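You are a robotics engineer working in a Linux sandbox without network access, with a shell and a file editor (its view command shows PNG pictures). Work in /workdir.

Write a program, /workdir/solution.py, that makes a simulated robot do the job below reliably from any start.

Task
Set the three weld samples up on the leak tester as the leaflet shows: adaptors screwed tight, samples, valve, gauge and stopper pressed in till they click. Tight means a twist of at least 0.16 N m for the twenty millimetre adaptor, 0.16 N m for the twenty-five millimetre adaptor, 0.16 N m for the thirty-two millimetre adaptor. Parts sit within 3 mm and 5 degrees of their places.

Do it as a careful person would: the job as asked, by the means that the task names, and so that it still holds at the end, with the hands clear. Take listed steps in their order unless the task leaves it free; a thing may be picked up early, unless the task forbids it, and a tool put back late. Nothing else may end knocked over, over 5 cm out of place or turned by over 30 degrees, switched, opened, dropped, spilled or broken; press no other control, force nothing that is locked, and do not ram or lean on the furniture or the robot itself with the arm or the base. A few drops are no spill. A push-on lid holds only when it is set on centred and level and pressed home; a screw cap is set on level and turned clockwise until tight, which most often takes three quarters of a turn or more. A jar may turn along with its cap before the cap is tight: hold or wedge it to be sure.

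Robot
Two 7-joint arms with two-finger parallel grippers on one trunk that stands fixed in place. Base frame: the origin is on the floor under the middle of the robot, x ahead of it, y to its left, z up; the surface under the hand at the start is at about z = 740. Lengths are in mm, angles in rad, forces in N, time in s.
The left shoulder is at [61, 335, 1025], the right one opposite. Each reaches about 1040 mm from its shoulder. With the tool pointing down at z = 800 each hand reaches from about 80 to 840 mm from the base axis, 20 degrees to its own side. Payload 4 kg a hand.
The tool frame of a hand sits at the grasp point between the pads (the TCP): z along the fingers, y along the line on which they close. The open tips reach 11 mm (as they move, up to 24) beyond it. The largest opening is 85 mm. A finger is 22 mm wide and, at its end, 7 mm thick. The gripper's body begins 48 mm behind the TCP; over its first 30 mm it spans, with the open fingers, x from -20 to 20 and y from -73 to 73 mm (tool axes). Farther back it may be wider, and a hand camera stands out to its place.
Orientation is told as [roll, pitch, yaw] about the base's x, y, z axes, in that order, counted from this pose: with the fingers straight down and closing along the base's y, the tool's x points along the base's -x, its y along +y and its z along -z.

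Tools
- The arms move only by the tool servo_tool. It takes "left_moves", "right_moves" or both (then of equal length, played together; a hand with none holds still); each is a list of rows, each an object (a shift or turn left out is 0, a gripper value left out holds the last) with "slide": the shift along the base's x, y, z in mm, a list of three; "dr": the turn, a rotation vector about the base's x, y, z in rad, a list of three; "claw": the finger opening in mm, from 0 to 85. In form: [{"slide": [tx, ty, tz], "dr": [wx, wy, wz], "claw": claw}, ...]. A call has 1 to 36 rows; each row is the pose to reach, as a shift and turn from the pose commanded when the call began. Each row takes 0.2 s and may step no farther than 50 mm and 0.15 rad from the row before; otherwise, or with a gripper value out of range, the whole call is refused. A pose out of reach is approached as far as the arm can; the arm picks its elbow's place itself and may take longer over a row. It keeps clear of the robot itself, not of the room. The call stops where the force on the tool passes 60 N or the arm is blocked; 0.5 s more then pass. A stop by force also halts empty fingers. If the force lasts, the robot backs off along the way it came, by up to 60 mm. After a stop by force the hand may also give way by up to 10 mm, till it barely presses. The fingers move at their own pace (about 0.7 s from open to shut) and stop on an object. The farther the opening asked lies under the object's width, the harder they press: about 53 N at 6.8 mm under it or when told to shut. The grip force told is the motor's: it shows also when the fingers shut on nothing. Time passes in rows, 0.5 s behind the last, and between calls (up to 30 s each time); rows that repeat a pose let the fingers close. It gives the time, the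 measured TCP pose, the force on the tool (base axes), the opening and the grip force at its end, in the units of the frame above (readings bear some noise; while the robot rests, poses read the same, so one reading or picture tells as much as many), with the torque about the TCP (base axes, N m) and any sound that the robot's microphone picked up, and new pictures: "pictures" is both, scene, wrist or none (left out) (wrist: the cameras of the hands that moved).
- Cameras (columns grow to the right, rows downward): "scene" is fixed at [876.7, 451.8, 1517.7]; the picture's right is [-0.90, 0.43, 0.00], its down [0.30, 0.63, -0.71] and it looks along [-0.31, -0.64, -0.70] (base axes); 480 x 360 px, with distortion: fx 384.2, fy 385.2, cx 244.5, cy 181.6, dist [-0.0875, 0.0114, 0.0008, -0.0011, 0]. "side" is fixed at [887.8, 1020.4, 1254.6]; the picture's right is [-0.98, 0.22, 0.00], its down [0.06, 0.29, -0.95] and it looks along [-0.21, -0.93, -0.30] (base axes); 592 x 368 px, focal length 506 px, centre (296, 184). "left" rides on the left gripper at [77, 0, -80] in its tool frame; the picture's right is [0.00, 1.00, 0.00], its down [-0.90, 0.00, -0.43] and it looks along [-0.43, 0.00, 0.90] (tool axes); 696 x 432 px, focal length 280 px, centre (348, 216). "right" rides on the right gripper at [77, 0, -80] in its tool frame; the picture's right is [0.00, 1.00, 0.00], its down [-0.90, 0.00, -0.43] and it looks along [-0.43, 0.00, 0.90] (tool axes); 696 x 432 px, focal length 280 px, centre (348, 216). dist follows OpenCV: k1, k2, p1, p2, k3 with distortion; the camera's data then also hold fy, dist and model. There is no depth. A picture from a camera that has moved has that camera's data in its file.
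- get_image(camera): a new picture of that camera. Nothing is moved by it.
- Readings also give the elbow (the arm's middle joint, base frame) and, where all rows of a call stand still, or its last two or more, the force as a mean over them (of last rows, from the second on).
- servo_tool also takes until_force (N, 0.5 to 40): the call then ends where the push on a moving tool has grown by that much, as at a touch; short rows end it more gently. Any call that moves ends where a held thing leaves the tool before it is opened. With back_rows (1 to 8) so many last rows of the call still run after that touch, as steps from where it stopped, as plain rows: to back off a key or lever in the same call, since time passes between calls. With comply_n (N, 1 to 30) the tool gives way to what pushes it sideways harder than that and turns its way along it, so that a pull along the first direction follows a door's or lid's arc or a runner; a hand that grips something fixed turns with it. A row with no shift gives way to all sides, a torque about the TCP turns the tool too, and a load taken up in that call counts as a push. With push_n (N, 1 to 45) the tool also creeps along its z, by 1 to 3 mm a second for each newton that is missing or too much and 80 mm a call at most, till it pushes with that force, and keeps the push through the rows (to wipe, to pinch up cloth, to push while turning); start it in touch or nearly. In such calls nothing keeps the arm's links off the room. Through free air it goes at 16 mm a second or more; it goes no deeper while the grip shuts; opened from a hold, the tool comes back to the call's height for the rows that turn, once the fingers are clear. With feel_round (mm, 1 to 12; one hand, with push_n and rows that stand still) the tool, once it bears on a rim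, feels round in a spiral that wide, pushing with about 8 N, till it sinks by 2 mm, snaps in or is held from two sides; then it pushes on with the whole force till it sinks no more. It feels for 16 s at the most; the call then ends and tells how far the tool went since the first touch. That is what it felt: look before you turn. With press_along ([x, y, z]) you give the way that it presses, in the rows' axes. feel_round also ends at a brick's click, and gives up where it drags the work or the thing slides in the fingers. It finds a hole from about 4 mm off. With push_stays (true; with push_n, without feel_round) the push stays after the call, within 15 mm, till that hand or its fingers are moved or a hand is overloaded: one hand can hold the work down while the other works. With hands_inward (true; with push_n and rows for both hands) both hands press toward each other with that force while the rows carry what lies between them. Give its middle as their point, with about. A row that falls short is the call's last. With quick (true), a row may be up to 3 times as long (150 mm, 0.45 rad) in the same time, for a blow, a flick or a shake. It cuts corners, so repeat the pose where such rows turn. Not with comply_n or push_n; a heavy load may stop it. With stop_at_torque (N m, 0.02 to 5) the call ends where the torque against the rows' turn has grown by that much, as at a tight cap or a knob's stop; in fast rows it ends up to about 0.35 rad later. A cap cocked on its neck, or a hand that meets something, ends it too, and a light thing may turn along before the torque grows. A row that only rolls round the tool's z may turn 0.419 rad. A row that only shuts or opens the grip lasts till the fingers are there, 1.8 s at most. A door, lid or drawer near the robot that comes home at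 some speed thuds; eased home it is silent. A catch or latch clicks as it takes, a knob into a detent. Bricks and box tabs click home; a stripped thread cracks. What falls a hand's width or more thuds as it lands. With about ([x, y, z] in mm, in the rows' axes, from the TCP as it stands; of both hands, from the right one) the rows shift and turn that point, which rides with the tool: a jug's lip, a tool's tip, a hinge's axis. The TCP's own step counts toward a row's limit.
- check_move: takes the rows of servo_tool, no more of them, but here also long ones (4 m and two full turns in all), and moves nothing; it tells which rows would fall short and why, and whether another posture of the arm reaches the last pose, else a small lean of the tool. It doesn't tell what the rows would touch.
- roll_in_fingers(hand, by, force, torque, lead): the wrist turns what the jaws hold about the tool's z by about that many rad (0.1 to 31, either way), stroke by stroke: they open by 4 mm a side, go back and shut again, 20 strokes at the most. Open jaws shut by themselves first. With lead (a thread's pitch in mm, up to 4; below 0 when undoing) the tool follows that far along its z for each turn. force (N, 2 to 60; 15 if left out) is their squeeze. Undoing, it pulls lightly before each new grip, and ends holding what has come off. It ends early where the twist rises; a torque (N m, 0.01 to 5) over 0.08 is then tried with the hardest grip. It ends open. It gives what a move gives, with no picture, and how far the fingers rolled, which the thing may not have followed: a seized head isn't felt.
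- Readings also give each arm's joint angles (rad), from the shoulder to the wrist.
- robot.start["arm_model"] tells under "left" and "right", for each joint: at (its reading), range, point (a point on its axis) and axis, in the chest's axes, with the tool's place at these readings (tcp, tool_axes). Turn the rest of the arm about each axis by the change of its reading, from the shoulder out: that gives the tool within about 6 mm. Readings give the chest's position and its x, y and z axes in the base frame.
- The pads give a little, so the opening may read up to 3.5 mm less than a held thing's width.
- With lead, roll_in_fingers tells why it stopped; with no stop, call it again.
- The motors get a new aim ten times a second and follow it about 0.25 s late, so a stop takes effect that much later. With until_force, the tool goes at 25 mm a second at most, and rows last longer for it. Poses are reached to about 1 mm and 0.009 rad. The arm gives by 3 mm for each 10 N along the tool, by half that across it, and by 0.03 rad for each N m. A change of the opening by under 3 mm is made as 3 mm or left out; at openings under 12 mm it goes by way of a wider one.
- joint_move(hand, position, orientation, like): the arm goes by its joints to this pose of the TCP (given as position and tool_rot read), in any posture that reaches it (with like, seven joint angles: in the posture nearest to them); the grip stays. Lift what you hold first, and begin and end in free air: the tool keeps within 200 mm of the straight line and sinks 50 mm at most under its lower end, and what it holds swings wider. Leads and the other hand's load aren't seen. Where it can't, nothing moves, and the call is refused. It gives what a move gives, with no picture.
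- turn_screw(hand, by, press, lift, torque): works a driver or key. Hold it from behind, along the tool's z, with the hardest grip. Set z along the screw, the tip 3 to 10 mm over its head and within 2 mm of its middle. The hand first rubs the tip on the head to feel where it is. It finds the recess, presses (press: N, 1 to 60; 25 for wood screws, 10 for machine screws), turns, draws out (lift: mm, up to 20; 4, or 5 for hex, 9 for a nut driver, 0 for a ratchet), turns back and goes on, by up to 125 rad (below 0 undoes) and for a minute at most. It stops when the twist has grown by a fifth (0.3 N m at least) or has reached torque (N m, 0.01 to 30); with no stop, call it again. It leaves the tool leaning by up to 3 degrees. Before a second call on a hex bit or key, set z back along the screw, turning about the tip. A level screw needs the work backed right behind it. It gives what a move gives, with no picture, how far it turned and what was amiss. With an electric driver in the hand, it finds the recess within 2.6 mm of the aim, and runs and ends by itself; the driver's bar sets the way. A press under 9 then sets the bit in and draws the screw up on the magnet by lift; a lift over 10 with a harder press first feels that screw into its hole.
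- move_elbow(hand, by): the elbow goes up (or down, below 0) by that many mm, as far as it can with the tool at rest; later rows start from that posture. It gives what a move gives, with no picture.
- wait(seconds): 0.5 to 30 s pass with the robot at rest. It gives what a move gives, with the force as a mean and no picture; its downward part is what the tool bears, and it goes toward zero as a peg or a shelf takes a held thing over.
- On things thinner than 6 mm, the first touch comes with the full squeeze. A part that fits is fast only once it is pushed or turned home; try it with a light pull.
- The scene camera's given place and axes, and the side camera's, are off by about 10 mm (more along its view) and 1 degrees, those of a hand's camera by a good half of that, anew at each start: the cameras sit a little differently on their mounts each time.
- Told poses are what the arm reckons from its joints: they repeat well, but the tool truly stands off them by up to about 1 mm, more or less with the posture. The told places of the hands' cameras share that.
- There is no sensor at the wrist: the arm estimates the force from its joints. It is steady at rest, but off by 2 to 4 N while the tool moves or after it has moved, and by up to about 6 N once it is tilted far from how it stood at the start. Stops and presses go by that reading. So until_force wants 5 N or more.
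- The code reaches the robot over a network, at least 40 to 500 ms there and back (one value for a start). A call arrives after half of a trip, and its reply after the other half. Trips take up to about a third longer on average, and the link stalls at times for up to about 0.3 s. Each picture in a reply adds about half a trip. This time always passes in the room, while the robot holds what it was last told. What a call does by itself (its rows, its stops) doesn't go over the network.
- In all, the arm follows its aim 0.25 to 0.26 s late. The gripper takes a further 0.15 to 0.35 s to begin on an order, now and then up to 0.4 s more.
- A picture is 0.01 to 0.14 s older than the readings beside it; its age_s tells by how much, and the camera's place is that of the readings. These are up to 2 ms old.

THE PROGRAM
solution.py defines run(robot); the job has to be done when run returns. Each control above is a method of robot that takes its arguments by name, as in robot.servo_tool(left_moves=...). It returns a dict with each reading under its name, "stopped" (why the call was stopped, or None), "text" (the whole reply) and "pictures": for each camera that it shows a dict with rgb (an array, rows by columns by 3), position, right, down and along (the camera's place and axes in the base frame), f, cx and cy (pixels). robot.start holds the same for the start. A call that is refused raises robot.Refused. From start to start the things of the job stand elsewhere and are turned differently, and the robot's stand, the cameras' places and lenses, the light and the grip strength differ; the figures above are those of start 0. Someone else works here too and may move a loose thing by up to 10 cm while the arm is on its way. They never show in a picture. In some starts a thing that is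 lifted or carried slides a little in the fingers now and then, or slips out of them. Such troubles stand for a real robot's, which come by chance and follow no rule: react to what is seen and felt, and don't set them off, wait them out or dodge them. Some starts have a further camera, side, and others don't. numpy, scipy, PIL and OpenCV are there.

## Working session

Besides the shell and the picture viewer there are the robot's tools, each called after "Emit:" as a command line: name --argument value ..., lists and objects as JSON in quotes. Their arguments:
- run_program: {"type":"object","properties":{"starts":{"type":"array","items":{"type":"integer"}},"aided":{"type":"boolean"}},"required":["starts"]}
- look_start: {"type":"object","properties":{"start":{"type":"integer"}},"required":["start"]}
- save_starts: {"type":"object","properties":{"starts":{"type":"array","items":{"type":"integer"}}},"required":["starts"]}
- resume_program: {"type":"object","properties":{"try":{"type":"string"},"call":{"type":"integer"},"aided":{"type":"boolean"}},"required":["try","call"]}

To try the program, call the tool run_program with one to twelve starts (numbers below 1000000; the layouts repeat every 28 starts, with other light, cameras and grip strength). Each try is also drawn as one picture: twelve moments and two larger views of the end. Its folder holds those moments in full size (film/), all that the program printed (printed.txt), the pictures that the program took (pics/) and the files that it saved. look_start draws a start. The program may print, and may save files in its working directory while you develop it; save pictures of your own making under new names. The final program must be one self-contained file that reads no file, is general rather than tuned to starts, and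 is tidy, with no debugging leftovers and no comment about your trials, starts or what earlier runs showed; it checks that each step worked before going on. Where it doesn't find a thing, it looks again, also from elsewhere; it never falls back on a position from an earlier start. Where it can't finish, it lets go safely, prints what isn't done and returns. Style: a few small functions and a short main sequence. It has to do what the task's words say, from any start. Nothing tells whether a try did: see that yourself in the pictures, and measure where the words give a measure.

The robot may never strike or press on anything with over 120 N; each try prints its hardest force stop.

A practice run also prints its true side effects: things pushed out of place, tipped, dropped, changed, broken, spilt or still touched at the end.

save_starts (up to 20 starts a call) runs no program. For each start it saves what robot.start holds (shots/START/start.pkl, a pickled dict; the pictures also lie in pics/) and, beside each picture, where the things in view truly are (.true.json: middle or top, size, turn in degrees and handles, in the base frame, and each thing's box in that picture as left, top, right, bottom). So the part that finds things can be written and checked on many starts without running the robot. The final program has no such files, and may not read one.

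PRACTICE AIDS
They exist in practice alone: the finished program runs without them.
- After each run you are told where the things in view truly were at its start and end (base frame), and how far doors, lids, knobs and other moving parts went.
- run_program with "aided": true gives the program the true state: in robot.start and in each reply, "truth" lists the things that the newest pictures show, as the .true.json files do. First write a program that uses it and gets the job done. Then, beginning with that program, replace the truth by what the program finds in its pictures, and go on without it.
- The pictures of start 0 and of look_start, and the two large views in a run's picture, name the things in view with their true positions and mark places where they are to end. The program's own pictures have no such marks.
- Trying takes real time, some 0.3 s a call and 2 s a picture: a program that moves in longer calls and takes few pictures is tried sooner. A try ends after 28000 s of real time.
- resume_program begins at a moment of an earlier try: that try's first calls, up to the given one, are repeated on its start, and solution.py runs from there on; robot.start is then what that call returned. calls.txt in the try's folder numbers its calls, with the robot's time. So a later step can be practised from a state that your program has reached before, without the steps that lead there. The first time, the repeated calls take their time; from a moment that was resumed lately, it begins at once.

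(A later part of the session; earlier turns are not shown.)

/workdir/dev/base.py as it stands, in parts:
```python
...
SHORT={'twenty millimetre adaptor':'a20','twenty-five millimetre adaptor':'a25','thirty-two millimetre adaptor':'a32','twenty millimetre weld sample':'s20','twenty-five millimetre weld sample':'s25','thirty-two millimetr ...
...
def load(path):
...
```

View /workdir/dev/m.png

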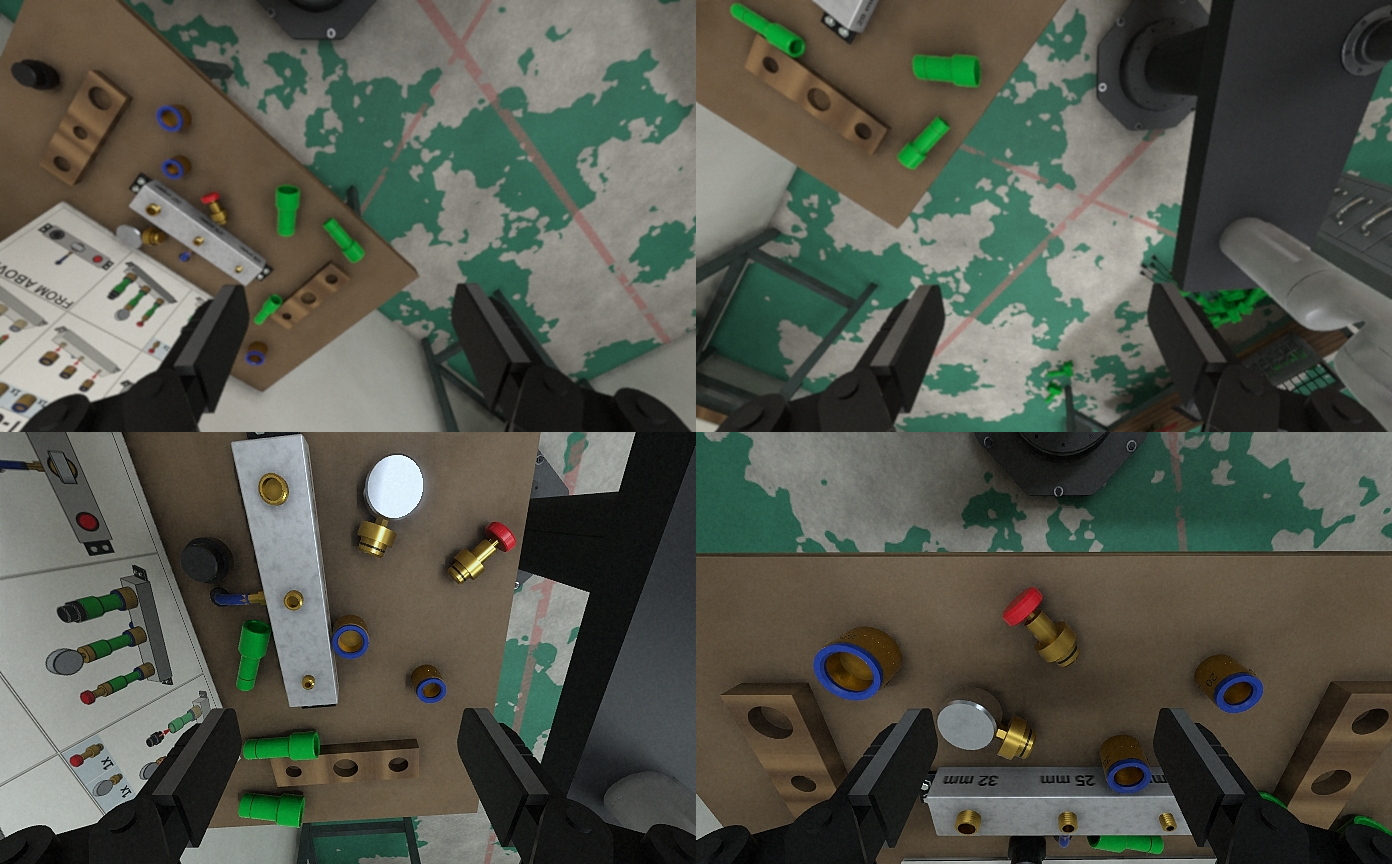

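View /workdir/start0/pics/000_scene.png

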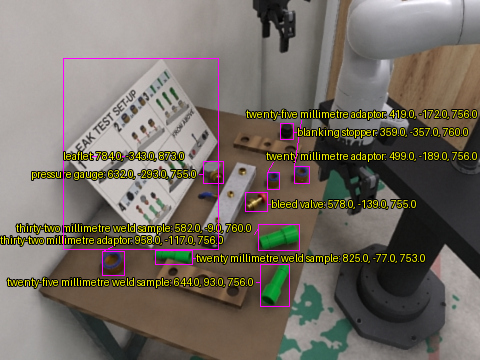

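```bash
cd /workdir; python3 - <<'E'
import sys,json,glob; sys.path.insert(0,'dev')
from base import *
B0=pickle.load(open('dev/bench0.pkl','rb'))
sizes={}
for i in range(28):
    T={}
    for f in glob.glob(f'shots/{i}/pics/*.true.json'):
        for t in json.load(open(f))['things']: T[SHORT[t['name']]]=t
    x,y,a=B0[i]; a=0 if abs(a)<20 else -45; A=np.radians(a)
    s=f"{i:2d} ({x},{y},{a}) "
    for k in ('a20','a25','a32','s20','s25','s32','val','gau','sto','leaf'):
        if k not in T: s+=f'{k}:--- '; continue
        t=T[k]; d=np.array(t['centre'][:2])-[x,y]; u=d@[np.cos(A),np.sin(A)]; v=d@[-np.sin(A),np.cos(A)]
        sizes.setdefault(k,set()).add(tuple(t['size']))
        s+=f"{k}:{u:.0f},{v:.0f}"+(f"/{t['tilt']}" if (k[0]=='a' or k=='sto') and t['tilt']>1 or (k[0]=='s' and k!='sto' and not 84<t['tilt']<87) or k=='gau' or (k=='val' and t['tilt']!=89) else '')+' '
    print(s)
print(sizes)
E
```

```text
 0 (631,-176,-45) a20:-84,-103 a25:-153,-147 a32:190,273 s20:67,207 s25:-181,199 s32:-153,83 val:-64,-11 gau:83,-82/96 sto:-64,-320 leaf:226,-10 
 1 (652,-281,-45) a20:-269,-210 a25:-316,90 a32:-255,-28 s20:-276,282 s25:-274,456 s32:-240,173 val:-44,191 gau:-112,-71/96 sto:-322,-3 leaf:80,95 
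 2 (619,-11,0) a20:-186,-125 a25:-163,275 a32:66,149 s20:-65,308 s25:114,281 s32:-192,-21 val:65,14 gau:-65,-97/96 sto:14,-160 leaf:226,-13 
 3 (634,40,-45) a20:-70,118 a25:75,165 a32:-134,124 s20:112,159 s25:-155,12 s32:-54,-29 val:93,-315 gau:86,69/96 sto:-139,-91 leaf:225,25 
 4 (619,-29,0) a20:-104,-47 a25:77,-41 a32:-143,311 s20:-39,309 s25:52,88 s32:-72,76 val:-77,-191 gau:-8,-178/96 sto:-168,-215 leaf:--- 
 5 (643,43,-45) a20:-163,106 a25:-153,-175 a32:-26,-186 s20:-153,1 s25:-148,-87 s32:161,270 val:-110,-313 gau:-62,-68/96 sto:110,-298 leaf:186,-32 
 6 (520,-23,0) a20:-134,117 a25:-49,49 a32:-152,-158 s20:65,66 s25:56,199 s32:91,313 val:-177,-22 gau:-91,-71/96 sto:77,-42 leaf:220,16 
 7 (679,-5,-45) a20:-20,-339 a25:-141,81 a32:-122,-122 s20:146,265 s25:-97,-59 s32:-181,198 val:41,-188 gau:-184,-14/96 sto:-177,-194 leaf:198,-34 
 8 (637,40,-45) a20:-184,-148 a25:-111,9 a32:-186,45 s20:-98,-71 s25:-83,140 s32:61,153 val:-173,-262 gau:-84,-326/96 sto:117,-303 leaf:220,-4 
 9 (427,418,0) a20:-155,108 a25:53,-146 a32:-24,340 s20:42,-16/0 s25:-150,27 s32:-152,328 val:-187,-155 gau:-104,-171/96 sto:-185,-98 leaf:193,13 
10 (469,28,0) a20:17,-177 a25:-115,-169 a32:-62,152 s20:-187,120 s25:66,119 s32:-146,342 val:-153,-55 gau:49,-317/96 sto:69,-96 leaf:221,16 
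11 (634,31,-45) a20:-97,50 a25:158,274 a32:-173,-11 s20:-3,150/83 s25:-183,149 s32:43,66 val:-57,-302 gau:-107,-97/96 sto:120,-279 leaf:195,3 
12 (664,-59,-45) a20:-97,-1 a25:77,-100 a32:-87,-149 s20:-146,161 s25:-124,78 s32:-100,301 val:44,-324 gau:108,-276/96 sto:-124,-307 leaf:231,-3 
13 (517,73,0) a20:-165,-317 a25:-170,-88 a32:-72,-170 s20:-92,57 s25:68,159 s32:-125,148 val:-97,-40 gau:35,-154/94 sto:128,-322 leaf:225,2 
14 (418,376,0) a20:-156,-334 a25:-27,330 a32:-48,166 s20:-142,223 s25:-121,-33 s32:69,135 val:-180,-111 gau:-45,-334/96 sto:-123,77 leaf:226,-20 
15 (517,-17,0) a20:-92,-88 a25:-170,40 a32:-130,-174 s20:-90,80 s25:195,252 s32:83,95 val:-171,-64 gau:61,-125/96 sto:-26,-180 leaf:225,-8 
16 (511,322,0) a20:76,-105 a25:-81,-159 a32:-69,68 s20:-67,332 s25:-177,122 s32:-12,191 val:-160,-138 gau:50,-303/96 sto:-127,-321 leaf:--- 
17 (421,526,0) a20:-121,53 a25:-166,326 a32:-93,-149 s20:-22,168/90 s25:122,331 s32:51,50 val:-155,-294 gau:-64,-49/96 sto:-3,-328 leaf:214,34 
18 (664,7,-45) a20:-80,-19 a25:84,62 a32:-174,86 s20:83,115 s25:-77,110 s32:-167,246 val:38,-297 gau:-126,-130/96 sto:54,-121 leaf:227,1 
19 (568,430,0) a20:-112,27 a25:-46,26 a32:-104,-76 s20:-18,136/79 s25:157,230 s32:-94,155 val:98,-309 gau:-35,-199/96 sto:20,-327 leaf:206,-41 
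20 (520,-20,0) a20:-172,-277 a25:-63,-128 a32:78,-126 s20:-98,156 s25:-84,338 s32:-113,-47 val:-38,-311 gau:60,58/96 sto:-173,-202 leaf:222,-5 
21 (412,427,0) a20:-135,147 a25:-67,-8 a32:139,325 s20:-159,-46 s25:3,187 s32:-65,119 val:96,-199 gau:-43,-173/94 sto:-135,-153 leaf:214,-30 
22 (634,-164,-45) a20:-148,-139 a25:-83,-64 a32:-160,33 s20:8,187 s25:-133,158 s32:-124,316 val:-151,-277 gau:-25,-168/96 sto:176,-227 leaf:216,45 
23 (634,37,-45) a20:-192,-126 a25:-100,324 a32:83,-66 s20:-116,28 s25:-48,143 s32:57,197 val:1,-292 gau:136,-288/96 sto:-84,-152 leaf:220,1 
24 (472,379,0) a20:-157,-51 a25:148,327 a32:-113,34 s20:-61,-105 s25:5,329 s32:-32,188 val:46,63 gau:106,-282/96 sto:-63,-321 leaf:228,22 
25 (670,76,-45) a20:112,-300 a25:-153,-37 a32:71,105 s20:-153,86 s25:-150,209 s32:-18,179 val:-52,-333 gau:-147,-113/96 sto:71,-61 leaf:224,33 
26 (637,43,-45) a20:-72,-40 a25:-139,-182 a32:-145,-104 s20:-102,150 s25:-141,28 s32:52,312 val:-48,-191 gau:72,-321/96 sto:-98,-326 leaf:192,13 
27 (472,370,0) a20:-140,-110 a25:48,40 a32:73,128 s20:165,296 s25:-142,373/83 s32:-111,156 val:-151,57 gau:162,-272/96 sto:70,-65 leaf:220,5 
{'a20': {(34.0, 34.0, 32.0)}, 'a25': {(39.0, 39.0, 32.0)}, 'a32': {(46.0, 46.0, 32.0)}, 's20': {(29.0, 29.0, 84.0)}, 's25': {(34.0, 34.0, 96.0)}, 's32': {(41.0, 41.0, 90.0)}, 'val': {(30.0, 30.0, 58.0)}, 'gau': {(50.0, 34.0, 81.0)}, 'sto': {(41.0, 41.0, 40.0)}, 'leaf': {(420.0, 193.0, 265.0)}}
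```

```bash
cd /workdir; python3 - <<'E'
import sys,json,glob; sys.path.insert(0,'dev')
from base import *
np.set_printoptions(precision=2,suppress=True,linewidth=170)
B0=pickle.load(open('dev/bench0.pkl','rb'))
S=pickle.load(open('shots/0/start.pkl','rb'))
print(S.keys()); print(S['arm_model']['left']); print({k:v for k,v in S['pictures']['scene'].items() if k!='rgb'})
for i in range(28):
    S=pickle.load(open(f'shots/{i}/start.pkl','rb')); c=S['pictures']['scene']; p=np.array(c['position']); a=np.array(c['along']); h=p+a*(740-p[2])/a[2]
    z={t['foot_top_z'][0] for f in glob.glob(f'shots/{i}/pics/*.true.json') for t in json.load(open(f))['things'] if 'adaptor' in t['name']}
    print(i,np.array(B0[i]),(h[:2]-B0[i][:2]).round(),z,np.round(S['left_position']),np.round(S['left_joint angles'],1),np.round(S['right_position']),np.round(S['right_joint angles'],1),S['chest position'][2])
for n,kw,r in load('runs/005_start6/log.pkl')[:60]:
    if n=='roll_in_fingers': print(kw); print(r['text'][:900])
E
```

```text
dict_keys(['stopped', 'text', 't', 'left_position', 'left_tool_rot', 'left_force', 'left_torque', 'left_finger_gap', 'left_grip_force', 'left_joint angles', 'left_elbow', 'right_position', 'right_tool_rot', 'right_force', 'right_torque', 'right_finger_gap', 'right_grip_force', 'right_joint angles', 'right_elbow', 'chest position', 'chest axes', 'pictures', 'arm_model'])
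{'at': [0.17226, 0.60336, -0.50929, 1.2315, 0.28519, 1.37654, 2.48238], 'range': [[-3.05433, 3.05433], [-2.19911, 2.19911], [-3.05433, 3.05433], [0.03491, 2.53073], [-3.05433, 3.05433], [-2.04204, 2.04204], [-3.05433, 3.05433]], 'point': [[60.0, 330.0, -128.4], [60.9, 335.3, 0.0], [179.6, 321.1, 173.2], [293.7, 295.6, 348.2], [451.8, 165.2, 309.8], [533.9, 101.4, 289.3], [533.7, 101.2, 121.9]], 'axis': [[0.0, 0.0, -1.0], [0.1714, 0.9852, 0.0], [0.559, -0.0972, 0.8235], [0.5451, 0.7914, -0.2766], [0.7753, -0.6014, -0.193], [0.6129, 0.7902, -0.0005], [-0.0003, -0.0004, -1.0]], 'slides': [False, False, False, False, False, False, False], 'tcp': [533.7, 101.1, -20.2], 'tool_axes': [[-1.0, 0.0005, 0.0003], [0.0005, 1.0, -0.0004], [-0.0003, -0.0004, -1.0]]}
{'position': array([ 876.7,  451.8, 1517.7]), 'right': array([-0.9 ,  0.43,  0.  ]), 'down': array([ 0.3 ,  0.63, -0.71]), 'along': array([-0.31, -0.64, -0.7 ]), 'f': 384.2, 'cx': 244.5, 'cy': 181.6, 'fy': 385.2, 'dist': array([-0.09,  0.01,  0.  , -0.  ,  0.  ]), 'model': 'radial', 'age_s': 0.046}
0 [ 631 -176  -42] [-93. -85.] {740.0} [ 534.  101. 1004.] [ 0.2  0.6 -0.5  1.2  0.3  1.4  2.5] [ 425. -338. 1082.] [-1.   0.5 -1.6  1.6  0.5  1.6  2.6] 1024.8
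1 [ 652 -281  -42] [-164.  164.] {740.0} [ 435.  147. 1081.] [-0.   0.3 -0.7  1.4  0.2  1.5  2.5] [ 458. -293. 1024.] [-0.8  0.7 -1.5  1.6  0.7  1.5  2.3] 1024.6
2 [619 -11   0] [-70. -65.] {740.0} [ 498.  218. 1058.] [-0.4  0.6 -1.2  1.4  0.5  1.5  2.4] [ 506. -198. 1038.] [-0.2  0.5 -0.9  1.4  0.4  1.4  2.5] 1024.9
3 [634  40 -42] [-179. -117.] {740.0} [ 420.  187. 1102.] [-0.1  0.2 -0.5  1.5  0.1  1.5  2.7] [ 448. -102. 1052.] [ 0.1  0.4 -0.6  1.4  0.2  1.4  2.4] 1024.7
4 [619 -29   0] [-61. -86.] {740.0} [ 442.  127. 1086.] [ 0.   0.4 -0.7  1.4  0.2  1.5  2.5] [ 477. -261. 1059.] [-0.6  0.6 -1.3  1.5  0.6  1.5  2.4] 1024.7
5 [643  43 -42] [  5. 127.] {740.0} [ 416.  196. 1092.] [-0.5  0.4 -1.3  1.5  0.4  1.5  2.4] [ 418. -194. 1098.] [-0.4  0.3 -1.   1.5  0.2  1.5  2.5] 1024.8
6 [520 -23   0] [-28. 147.] {740.0} [ 492.  231. 1046.] [-0.4  0.5 -1.1  1.4  0.5  1.5  2.5] [ 416. -196. 1097.] [-0.4  0.3 -1.1  1.5  0.3  1.5  2.5] 1024.8
7 [679  -5 -42] [-32. -16.] {740.0} [ 519.  160. 1040.] [-0.   0.5 -0.7  1.3  0.3  1.4  2.5] [ 448. -309. 1058.] [-0.8  0.6 -1.5  1.6  0.6  1.5  2.5] 1024.8
8 [637  40 -42] [-38.  94.] {740.0} [ 414.  201. 1087.] [-0.5  0.3 -1.1  1.5  0.3  1.5  2.5] [ 500. -213. 1056.] [-0.3  0.5 -0.9  1.4  0.4  1.5  2.6] 1024.8
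9 [427 418   0] [-91. -54.] {740.0} [ 491.  571. 1027.] [-0.2  0.5  0.5  1.3 -0.2  1.4 -2.4] [ 371.   62. 1008.] [ 0.9  0.5  0.   1.3 -0.   1.3  2.3] 1025.0
10 [469  28   0] [-60.  26.] {740.0} [ 420.  188. 1090.] [ 0.   0.2 -0.4  1.5  0.1  1.4  2.7] [ 444. -118. 1099.] [ 0.1  0.4 -0.6  1.3  0.2  1.5  2.5] 1024.8
11 [634  31 -42] [-145.  -91.] {740.0} [ 415.  198. 1088.] [-0.5  0.4 -1.3  1.5  0.4  1.5  2.4] [ 508. -192. 1033.] [-0.2  0.5 -0.7  1.4  0.3  1.4  2.6] 1024.9
12 [664 -59 -42] [-105.  -23.] {740.0} [ 449.  100. 1088.] [ 0.3  0.4 -0.4  1.3  0.1  1.5  2.5] [ 450. -305. 1034.] [-0.8  0.7 -1.6  1.6  0.7  1.5  2.4] 1024.9
13 [517  73   0] [-120. -169.] {740.0} [ 436.  144. 1064.] [-0.1  0.4 -0.7  1.5  0.2  1.4  2.5] [ 488. -239. 1061.] [-0.5  0.5 -1.2  1.4  0.5  1.5  2.5] 1024.8
14 [418 376   0] [ -68. -158.] {740.0} [ 442.  609. 1076.] [-0.3  0.4  0.5  1.3 -0.2  1.5 -2.3] [ 374.   44. 1061.] [ 0.9  0.4  0.1  1.3 -0.   1.5  2.3] 1024.8
15 [517 -17   0] [ 158. -219.] {740.0} [ 448.  102. 1065.] [ 0.2  0.4 -0.4  1.4  0.2  1.4  2.5] [ 460. -290. 1064.] [-0.7  0.6 -1.4  1.5  0.6  1.5  2.4] 1024.7
16 [511 322   0] [ -59. -153.] {740.0} [ 442.  547. 1085.] [-0.1  0.3  0.6  1.4 -0.2  1.5 -2.4] [ 376.   26. 1093.] [ 0.9  0.4  0.1  1.2 -0.   1.5  2.3] 1024.8
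17 [421 526   0] [  -2. -104.] {740.0} [ 431.  446. 1093.] [ 0.   0.2  0.4  1.5 -0.1  1.5 -2.7] [ 451.   91. 1049.] [ 0.8  0.7  0.   0.9 -0.   1.6  2.3] 1024.8
18 [664   7 -42] [ 28. 108.] {740.0} [ 412.  203. 1091.] [-0.6  0.4 -1.3  1.5  0.4  1.5  2.4] [ 482. -252. 1018.] [-0.5  0.6 -1.2  1.5  0.5  1.4  2.4] 1024.8
19 [568 430   0] [ 120. -173.] {740.0} [ 458.  606. 1060.] [-0.3  0.4  0.5  1.3 -0.2  1.5 -2.4] [ 375.   33. 1041.] [ 0.9  0.4  0.1  1.3 -0.   1.4  2.3] 1024.9
20 [520 -20   0] [-55.  89.] {740.0} [ 527.  130. 1008.] [ 0.   0.6 -0.6  1.3  0.3  1.4  2.5] [ 453. -300. 1086.] [-0.8  0.5 -1.4  1.5  0.5  1.6  2.5] 1024.9
21 [412 427   0] [ 131. -109.] {740.0} [ 420.  504. 1073.] [-0.   0.2  0.5  1.5 -0.1  1.4 -2.6] [ 376.   15. 1088.] [ 0.8  0.4  0.   1.3 -0.   1.5  2.3] 1024.9
22 [ 634 -164  -42] [-143.  -34.] {740.0} [ 452.   83. 1064.] [ 0.3  0.4 -0.3  1.3  0.1  1.4  2.5] [ 504. -373. 1007.] [ 0.6  0.5  1.1  1.6 -0.5  1.4 -2.6] 1024.9
23 [634  37 -42] [-158.  -21.] {740.0} [ 425.  175. 1073.] [-0.1  0.3 -0.6  1.5  0.2  1.4  2.6] [ 435. -151. 1087.] [ 0.   0.3 -0.6  1.4  0.2  1.5  2.5] 1024.8
24 [472 379   0] [  50. -149.] {740.0} [ 467.  590. 1058.] [-0.2  0.4  0.6  1.3 -0.2  1.5 -2.4] [ 369.   74. 1072.] [ 1.   0.5  0.1  1.1 -0.1  1.5  2.3] 1025.0
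25 [670  76 -48] [-134. -100.] {740.0} [ 422.  182. 1092.] [-0.1  0.2 -0.7  1.5  0.2  1.5  2.6] [ 500. -213. 1031.] [-0.4  0.6 -1.1  1.4  0.5  1.4  2.4] 1024.8
26 [637  43 -48] [-135.   96.] {740.0} [ 487.  241. 1014.] [-0.5  0.6 -1.2  1.5  0.5  1.4  2.4] [ 494. -225. 1041.] [-0.3  0.5 -0.9  1.4  0.4  1.4  2.6] 1024.9
27 [472 370   0] [132. 147.] {740.0} [ 386.  565. 1006.] [-0.3  0.3  0.4  1.7 -0.1  1.2 -2.4] [ 454.   71. 1054.] [ 0.8  0.6 -0.   0.9  0.   1.6  2.3] 1024.8
{'hand': 'right', 'by': 6.3, 'force': 15, 'torque': 0.25, 'lead': 2}
t: 38.9
left_position: [400.8, 449.6, 1099.8]
left_tool_rot: [0.0, 0.0, 0.002]
left_force: [1.3, 0.2, -2.1]
left_mean force: [1.29, 0.21, -2.0]
left_torque: [-0.01, 0.2, -0.05]
left_finger_gap: 85.1
left_grip_force: 0.1
left_joint angles: [-1.325, 0.543, -1.618, 1.534, 0.543, 1.628, 2.873]
left_elbow: [100.1, 538.0, 1388.0]
right_position: [519.7, 65.1, 808.8]
right_tool_rot: [0.007, 0.002, 3.129]
right_force: [2.0, 0.3, 0.1]
right_mean force: [2.0, 0.28, 0.0]
right_torque: [-0.12, 0.27, 0.09]
right_finger_gap: 50.4
right_grip_force: 0.0
right_joint angles: [0.719, 0.925, 0.016, 1.176, -0.007, 1.042, -0.717]
right_elbow: [317.0, -113.0, 1278.0]
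chest position: [-0.1, -0.0, 1024.8]
chest axes: [[1.0, 0.0, 0.0], [0.0, 1.0, 0.0], [0.0, 0.0, 1.0]]
fingers rolled: 6.301
strokes: 3
{'hand': 'right', 'by': 6.3, 'force': 15, 'torque': 0.25, 'lead': 2}
t: 73.1
left_position: [400.8, 449.6, 1099.8]
left_tool_rot: [0.0, 0.0, 0.002]
left_force: [1.2, 0.3, -2.0]
left_mean force: [1.28, 0.24, -2.0]
left_torque: [-0.05, 0.21, -0.06]
left_finger_gap: 85.1
left_grip_force: 0.1
left_joint angles: [-1.325, 0.543, -1.618, 1.534, 0.543, 1.628, 2.873]
left_elbow: [100.1, 538.0, 1388.0]
right_position: [519.2, 65.0, 808.0]
right_tool_rot: [0.012, 0.007, 3.107]
right_force: [0.5, -0.2, 1.0]
right_mean force: [0.54, -0.1, 0.95]
right_torque: [0.0, 0.07, 0.02]
right_finger_gap: 50.4
right_grip_force: 0.1
right_joint angles: [0.731, 0.925, 0.033, 1.18, -0.016, 1.04, -0.737]
right_elbow: [313.9, -109.1, 1278.0]
chest position: [-0.1, -0.0, 1024.8]
chest axes: [[1.0, 0.0, 0.0], [0.0, 1.0, 0.0], [0.0, 0.0, 1.0]]
fingers rolled: 6.301
strokes: 4
{'hand': 'right', 'by': 6.3, 'force': 15, 'torque': 0.25, 'lead': 2}
t: 108.7
left_position: [400.8, 449.6, 1099.8]
left_tool_rot: [0.0, 0.0, 0.002]
left_force: [0.8, 0.2, -2.1]
left_mean force: [0.76, 0.3, -2.04]
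left_torque: [0.01, 0.11, 0.0]
left_finger_gap: 85.1
left_grip_force: 0.0
left_joint angles: [-1.325, 0.543, -1.618, 1.534, 0.543, 1.628, 2.873]
left_elbow: [100.1, 538.0, 1388.0]
right_position: [519.7, 65.0, 806.4]
right_tool_rot: [0.014, 0.002, 3.089]
right_force: [2.0, -0.6, 0.8]
right_mean force: [2.06, -0.74, 0.77]
right_torque: [0.11, 0.16, 0.12]
right_finger_gap: 50.4
right_grip_force: 0.0
right_joint angles: [0.731, 0.932, 0.037, 1.173, -0.021, 1.045, -0.75]
right_elbow: [315.0, -108.0, 1275.9]
chest position: [-0.1, -0.0, 1024.8]
chest axes: [[1.0, 0.0, 0.0], [0.0, 1.0, 0.0], [0.0, 0.0, 1.0]]
fingers rolled: 6.301
strokes: 4
{'hand': 'right', 'by': 6.3, 'force': 15, 'torque': 0.25, 'lead': 2}
t: 125.4
left_position: [400.8, 449.6, 1099.8]
left_tool_rot: [0.0, 0.0, 0.002]
left_force: [1.2, 0.3, -1.6]
left_mean force: [1.18, 0.37, -1.65]
left_torque: [-0.05, 0.22, -0.01]
left_finger_gap: 85.1
left_grip_force: 0.1
left_joint angles: [-1.325, 0.543, -1.618, 1.534, 0.543, 1.628, 2.873]
left_elbow: [100.1, 538.0, 1388.0]
right_position: [520.0, 65.2, 806.0]
right_tool_rot: [0.017, 0.018, 2.403]
right_force: [2.0, 0.0, -0.2]
right_mean force: [1.91, 0.22, -0.3]
right_torque: [-0.04, 0.14, 0.05]
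right_finger_gap: 50.4
right_grip_force: 0.1
right_joint angles: [0.817, 0.941, 0.209, 1.166, -0.171, 1.066, -1.344]
right_elbow: [297.0, -84.8, 1272.1]
chest position: [-0.1, -0.0, 1024.8]
chest axes: [[1.0, 0.0, 0.0], [0.0, 1.0, 0.0], [0.0, 0.0, 1.0]]
fingers rolled: 1.518
strokes: 3
stopped: the twist at the wrist rose to the torque asked for
{'hand': 'right', 'by': 6.3, 'force': 15, 'torque': 0.25, 'lead': 2}
t: 138.8
left_position: [400.8, 449.6, 1099.8]
left_tool_rot: [0.0, 0.0, 0.002]
left_force: [1.1, 0.4, -1.5]
left_mean force: [1.17, 0.38, -1.5]
left_torque: [-0.07, 0.21, 0.01]
left_finger_gap: 85.1
left_grip_force: 0.0
left_joint angles: [-1.325, 0.543, -1.618, 1.534, 0.543, 1.628, 2.873]
left_elbow: [100.1, 538.0, 1388.0]
right_position: [519.8, 65.2, 805.6]
right_tool_rot: [0.011, 0.016, 2.351]
right_force: [1.4, 0.3, 1.4]
right_mean force: [1.39, 0.22, 1.28]
right_torque: [-0.08, 0.1, 0.04]
right_finger_gap: 50.4
right_grip_force: 0.0
right_joint angles: [0.822, 0.937, 0.222, 1.175, -0.185, 1.058, -1.386]
right_elbow: [296.0, -85.1, 1272.9]
chest position: [-0.1, -0.0, 1024.8]
chest axes: [[1.0, 0.0, 0.0], [0.0, 1.0, 0.0], [0.0, 0.0, 1.0]]
fingers rolled: 0.035
strokes: 2
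stopped: the twist at the wrist rose to the torque asked for
{'hand': 'right', 'by': 6.3, 'force': 15, 'torque': 0.25, 'lead': 2}
t: 191.4
left_position: [400.8, 449.6, 1099.8]
left_tool_rot: [0.0, 0.0, 0.002]
left_force: [0.4, -0.6, -2.2]
left_mean force: [0.49, -0.48, -2.32]
left_torque: [0.21, 0.13, -0.18]
left_finger_gap: 85.1
left_grip_force: 0.1
left_joint angles: [-1.325, 0.543, -1.62, 1.534, 0.543, 1.628, 2.873]
left_elbow: [100.1, 538.0, 1388.0]
right_position: [520.0, -115.1, 802.6]
right_tool_rot: [-0.002, 0.0, -0.005]
right_force: [1.3, -1.0, -0.6]
right_mean force: [1.21, -1.07, -0.62]
right_torque: [0.17, 0.05, 0.05]
right_finger_gap: 69.2
right_grip_force: 0.1
right_joint angles: [1.031, 0.993, 1.089, 1.634, -0.958, 1.134, -2.829]
right_elbow: [249.8, -29.1, 1250.2]
chest position: [-0.1, -0.0, 1024.8]
chest axes: [[1.0, 0.0, 0.0], [0.0, 1.0, 0.0], [0.0, 0.0, 1.0]]
fingers rolled: 6.283
strokes: 3
{'hand': 'right', 'by': 6.3, 'force': 15, 'torque': 0.25, 'lead': 2}
t: 225.4
left_position: [400.8, 449.6, 1099.8]
left_tool_rot: [0.0, 0.0, 0.002]
left_force: [0.8, -0.3, -1.8]
left_mean force: [0.79, 0.01, -1.96]
left_torque: [0.18, 0.21, -0.17]
left_finger_gap: 85.1
left_grip_force: 0.1
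left_joint angles: [-1.325, 0.543, -1.62, 1.534, 0.545, 1.628, 2.871]
left_elbow: [100.1, 538.0, 1388.0]
right_position: [519.9, -115.1, 800.2]
right_tool_rot: [0.004, -0.002, -0.012]
right_force: [1.3, 0.3, 0.1]
right_mean force: [1.26, 0.13, -0.05]
right_torque: [-0.06, 0.2, 0.2]
right_finger_gap: 68.0
right_grip_force: 0.1
right_joint angles: [0.949, 0.906, 0.899, 1.639, -0.817, 1.011, -2.93]
right_elbow: [260.8, -63.0, 1281.1]
chest position: [-0.1, -0.0, 1024.8]
chest axes: [[1.0, 0.0, 0.0], [0.0, 1.0, 0.0], [0.0, 0.0, 1.0]]
fingers rolled: 6.283
strokes: 3
{'hand': 'right', 'by': 6.3, 'force': 15, 'torque': 0.25, 'lead': 2}
t: 267.5
left_position: [400.8, 449.6, 1099.8]
left_tool_rot: [0.0, 0.0, 0.002]
left_force: [-0.2, 0.4, -0.9]
left_mean force: [-0.27, 0.43, -0.99]
left_torque: [0.16, 0.02, -0.12]
left_finger_gap: 85.1
left_grip_force: 0.1
left_joint angles: [-1.325, 0.543, -1.62, 1.534, 0.545, 1.628, 2.871]
left_elbow: [100.0, 539.1, 1388.2]
right_position: [520.1, -115.0, 799.4]
right_tool_rot: [0.005, 0.0, 1.174]
right_force: [1.4, 0.3, 0.6]
right_mean force: [1.47, 0.39, 0.68]
right_torque: [-0.05, 0.24, 0.15]
right_finger_gap: 68.9
right_grip_force: 0.1
right_joint angles: [0.78, 0.808, 0.578, 1.625, -0.543, 0.878, -1.955]
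right_elbow: [282.1, -118.9, 1313.2]
chest position: [-0.1, -0.0, 1024.8]
chest axes: [[1.0, 0.0, 0.0], [0.0, 1.0, 0.0], [0.0, 0.0, 1.0]]
fingers rolled: 5.62
strokes: 4
stopped: the twist at the wrist rose to the torque asked for
{'hand': 'right', 'by': 6.3, 'force': 15, 'torque': 0.25, 'lead': 2}
t: 280.6
left_position: [400.8, 449.6, 1099.8]
left_tool_rot: [0.0, 0.0, 0.002]
left_force: [-0.4, 0.5, -1.0]
left_mean force: [-0.31, 0.48, -1.0]
left_torque: [0.15, 0.01, -0.13]
left_finger_gap: 85.1
left_grip_force: 0.0
left_joint angles: [-1.325, 0.543, -1.62, 1.534, 0.545, 1.628, 2.871]
left_elbow: [100.0, 539.1, 1388.2]
right_position: [520.3, -114.8, 799.6]
right_tool_rot: [0.003, 0.0, 1.14]
right_force: [1.8, -0.1, -0.5]
right_mean force: [1.92, 0.1, -0.53]
right_torque: [-0.03, 0.21, 0.12]
right_finger_gap: 68.0
right_grip_force: 0.0
right_joint angles: [0.785, 0.81, 0.586, 1.625, -0.55, 0.881, -1.986]
right_elbow: [281.0, -117.0, 1313.0]
chest position: [-0.1, -0.0, 1024.8]
chest axes: [[1.0, 0.0, 0.0], [0.0, 1.0, 0.0], [0.0, 0.0, 1.0]]
fingers rolled: 0.017
strokes: 2
stopped: the twist at the wrist rose to the torque asked for
{'hand': 'right', 'by': 6.3, 'force': 15, 'torque': 0.25, 'lead': 2}
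t: 293.6
left_position: [400.8, 449.6, 1099.8]
left_tool_rot: [0.0, 0.0, 0.002]
left_force: [-0.2, 0.4, -1.0]
left_mean force: [-0.26, 0.45, -1.0]
left_torque: [0.17, 0.02, -0.12]
left_finger_gap: 85.1
left_grip_force: 0.1
left_joint angles: [-1.325, 0.543, -1.62, 1.534, 0.545, 1.628, 2.871]
left_elbow: [100.0, 539.1, 1388.2]
right_position: [520.3, -114.5, 799.8]
right_tool_rot: [0.004, 0.0, 1.082]
right_force: [1.4, -0.4, -0.5]
right_mean force: [1.55, -0.2, -0.38]
right_torque: [0.08, 0.16, 0.06]
right_finger_gap: 68.3
right_grip_force: 0.1
right_joint angles: [0.794, 0.812, 0.6, 1.625, -0.562, 0.887, -2.033]
right_elbow: [280.0, -115.1, 1311.8]
chest position: [-0.1, -0.0, 1024.8]
chest axes: [[1.0, 0.0, 0.0], [0.0, 1.0, 0.0], [0.0, 0.0, 1.0]]
fingers rolled: 0.017
strokes: 2
stopped: the twist at the wrist rose to the torque asked for
```

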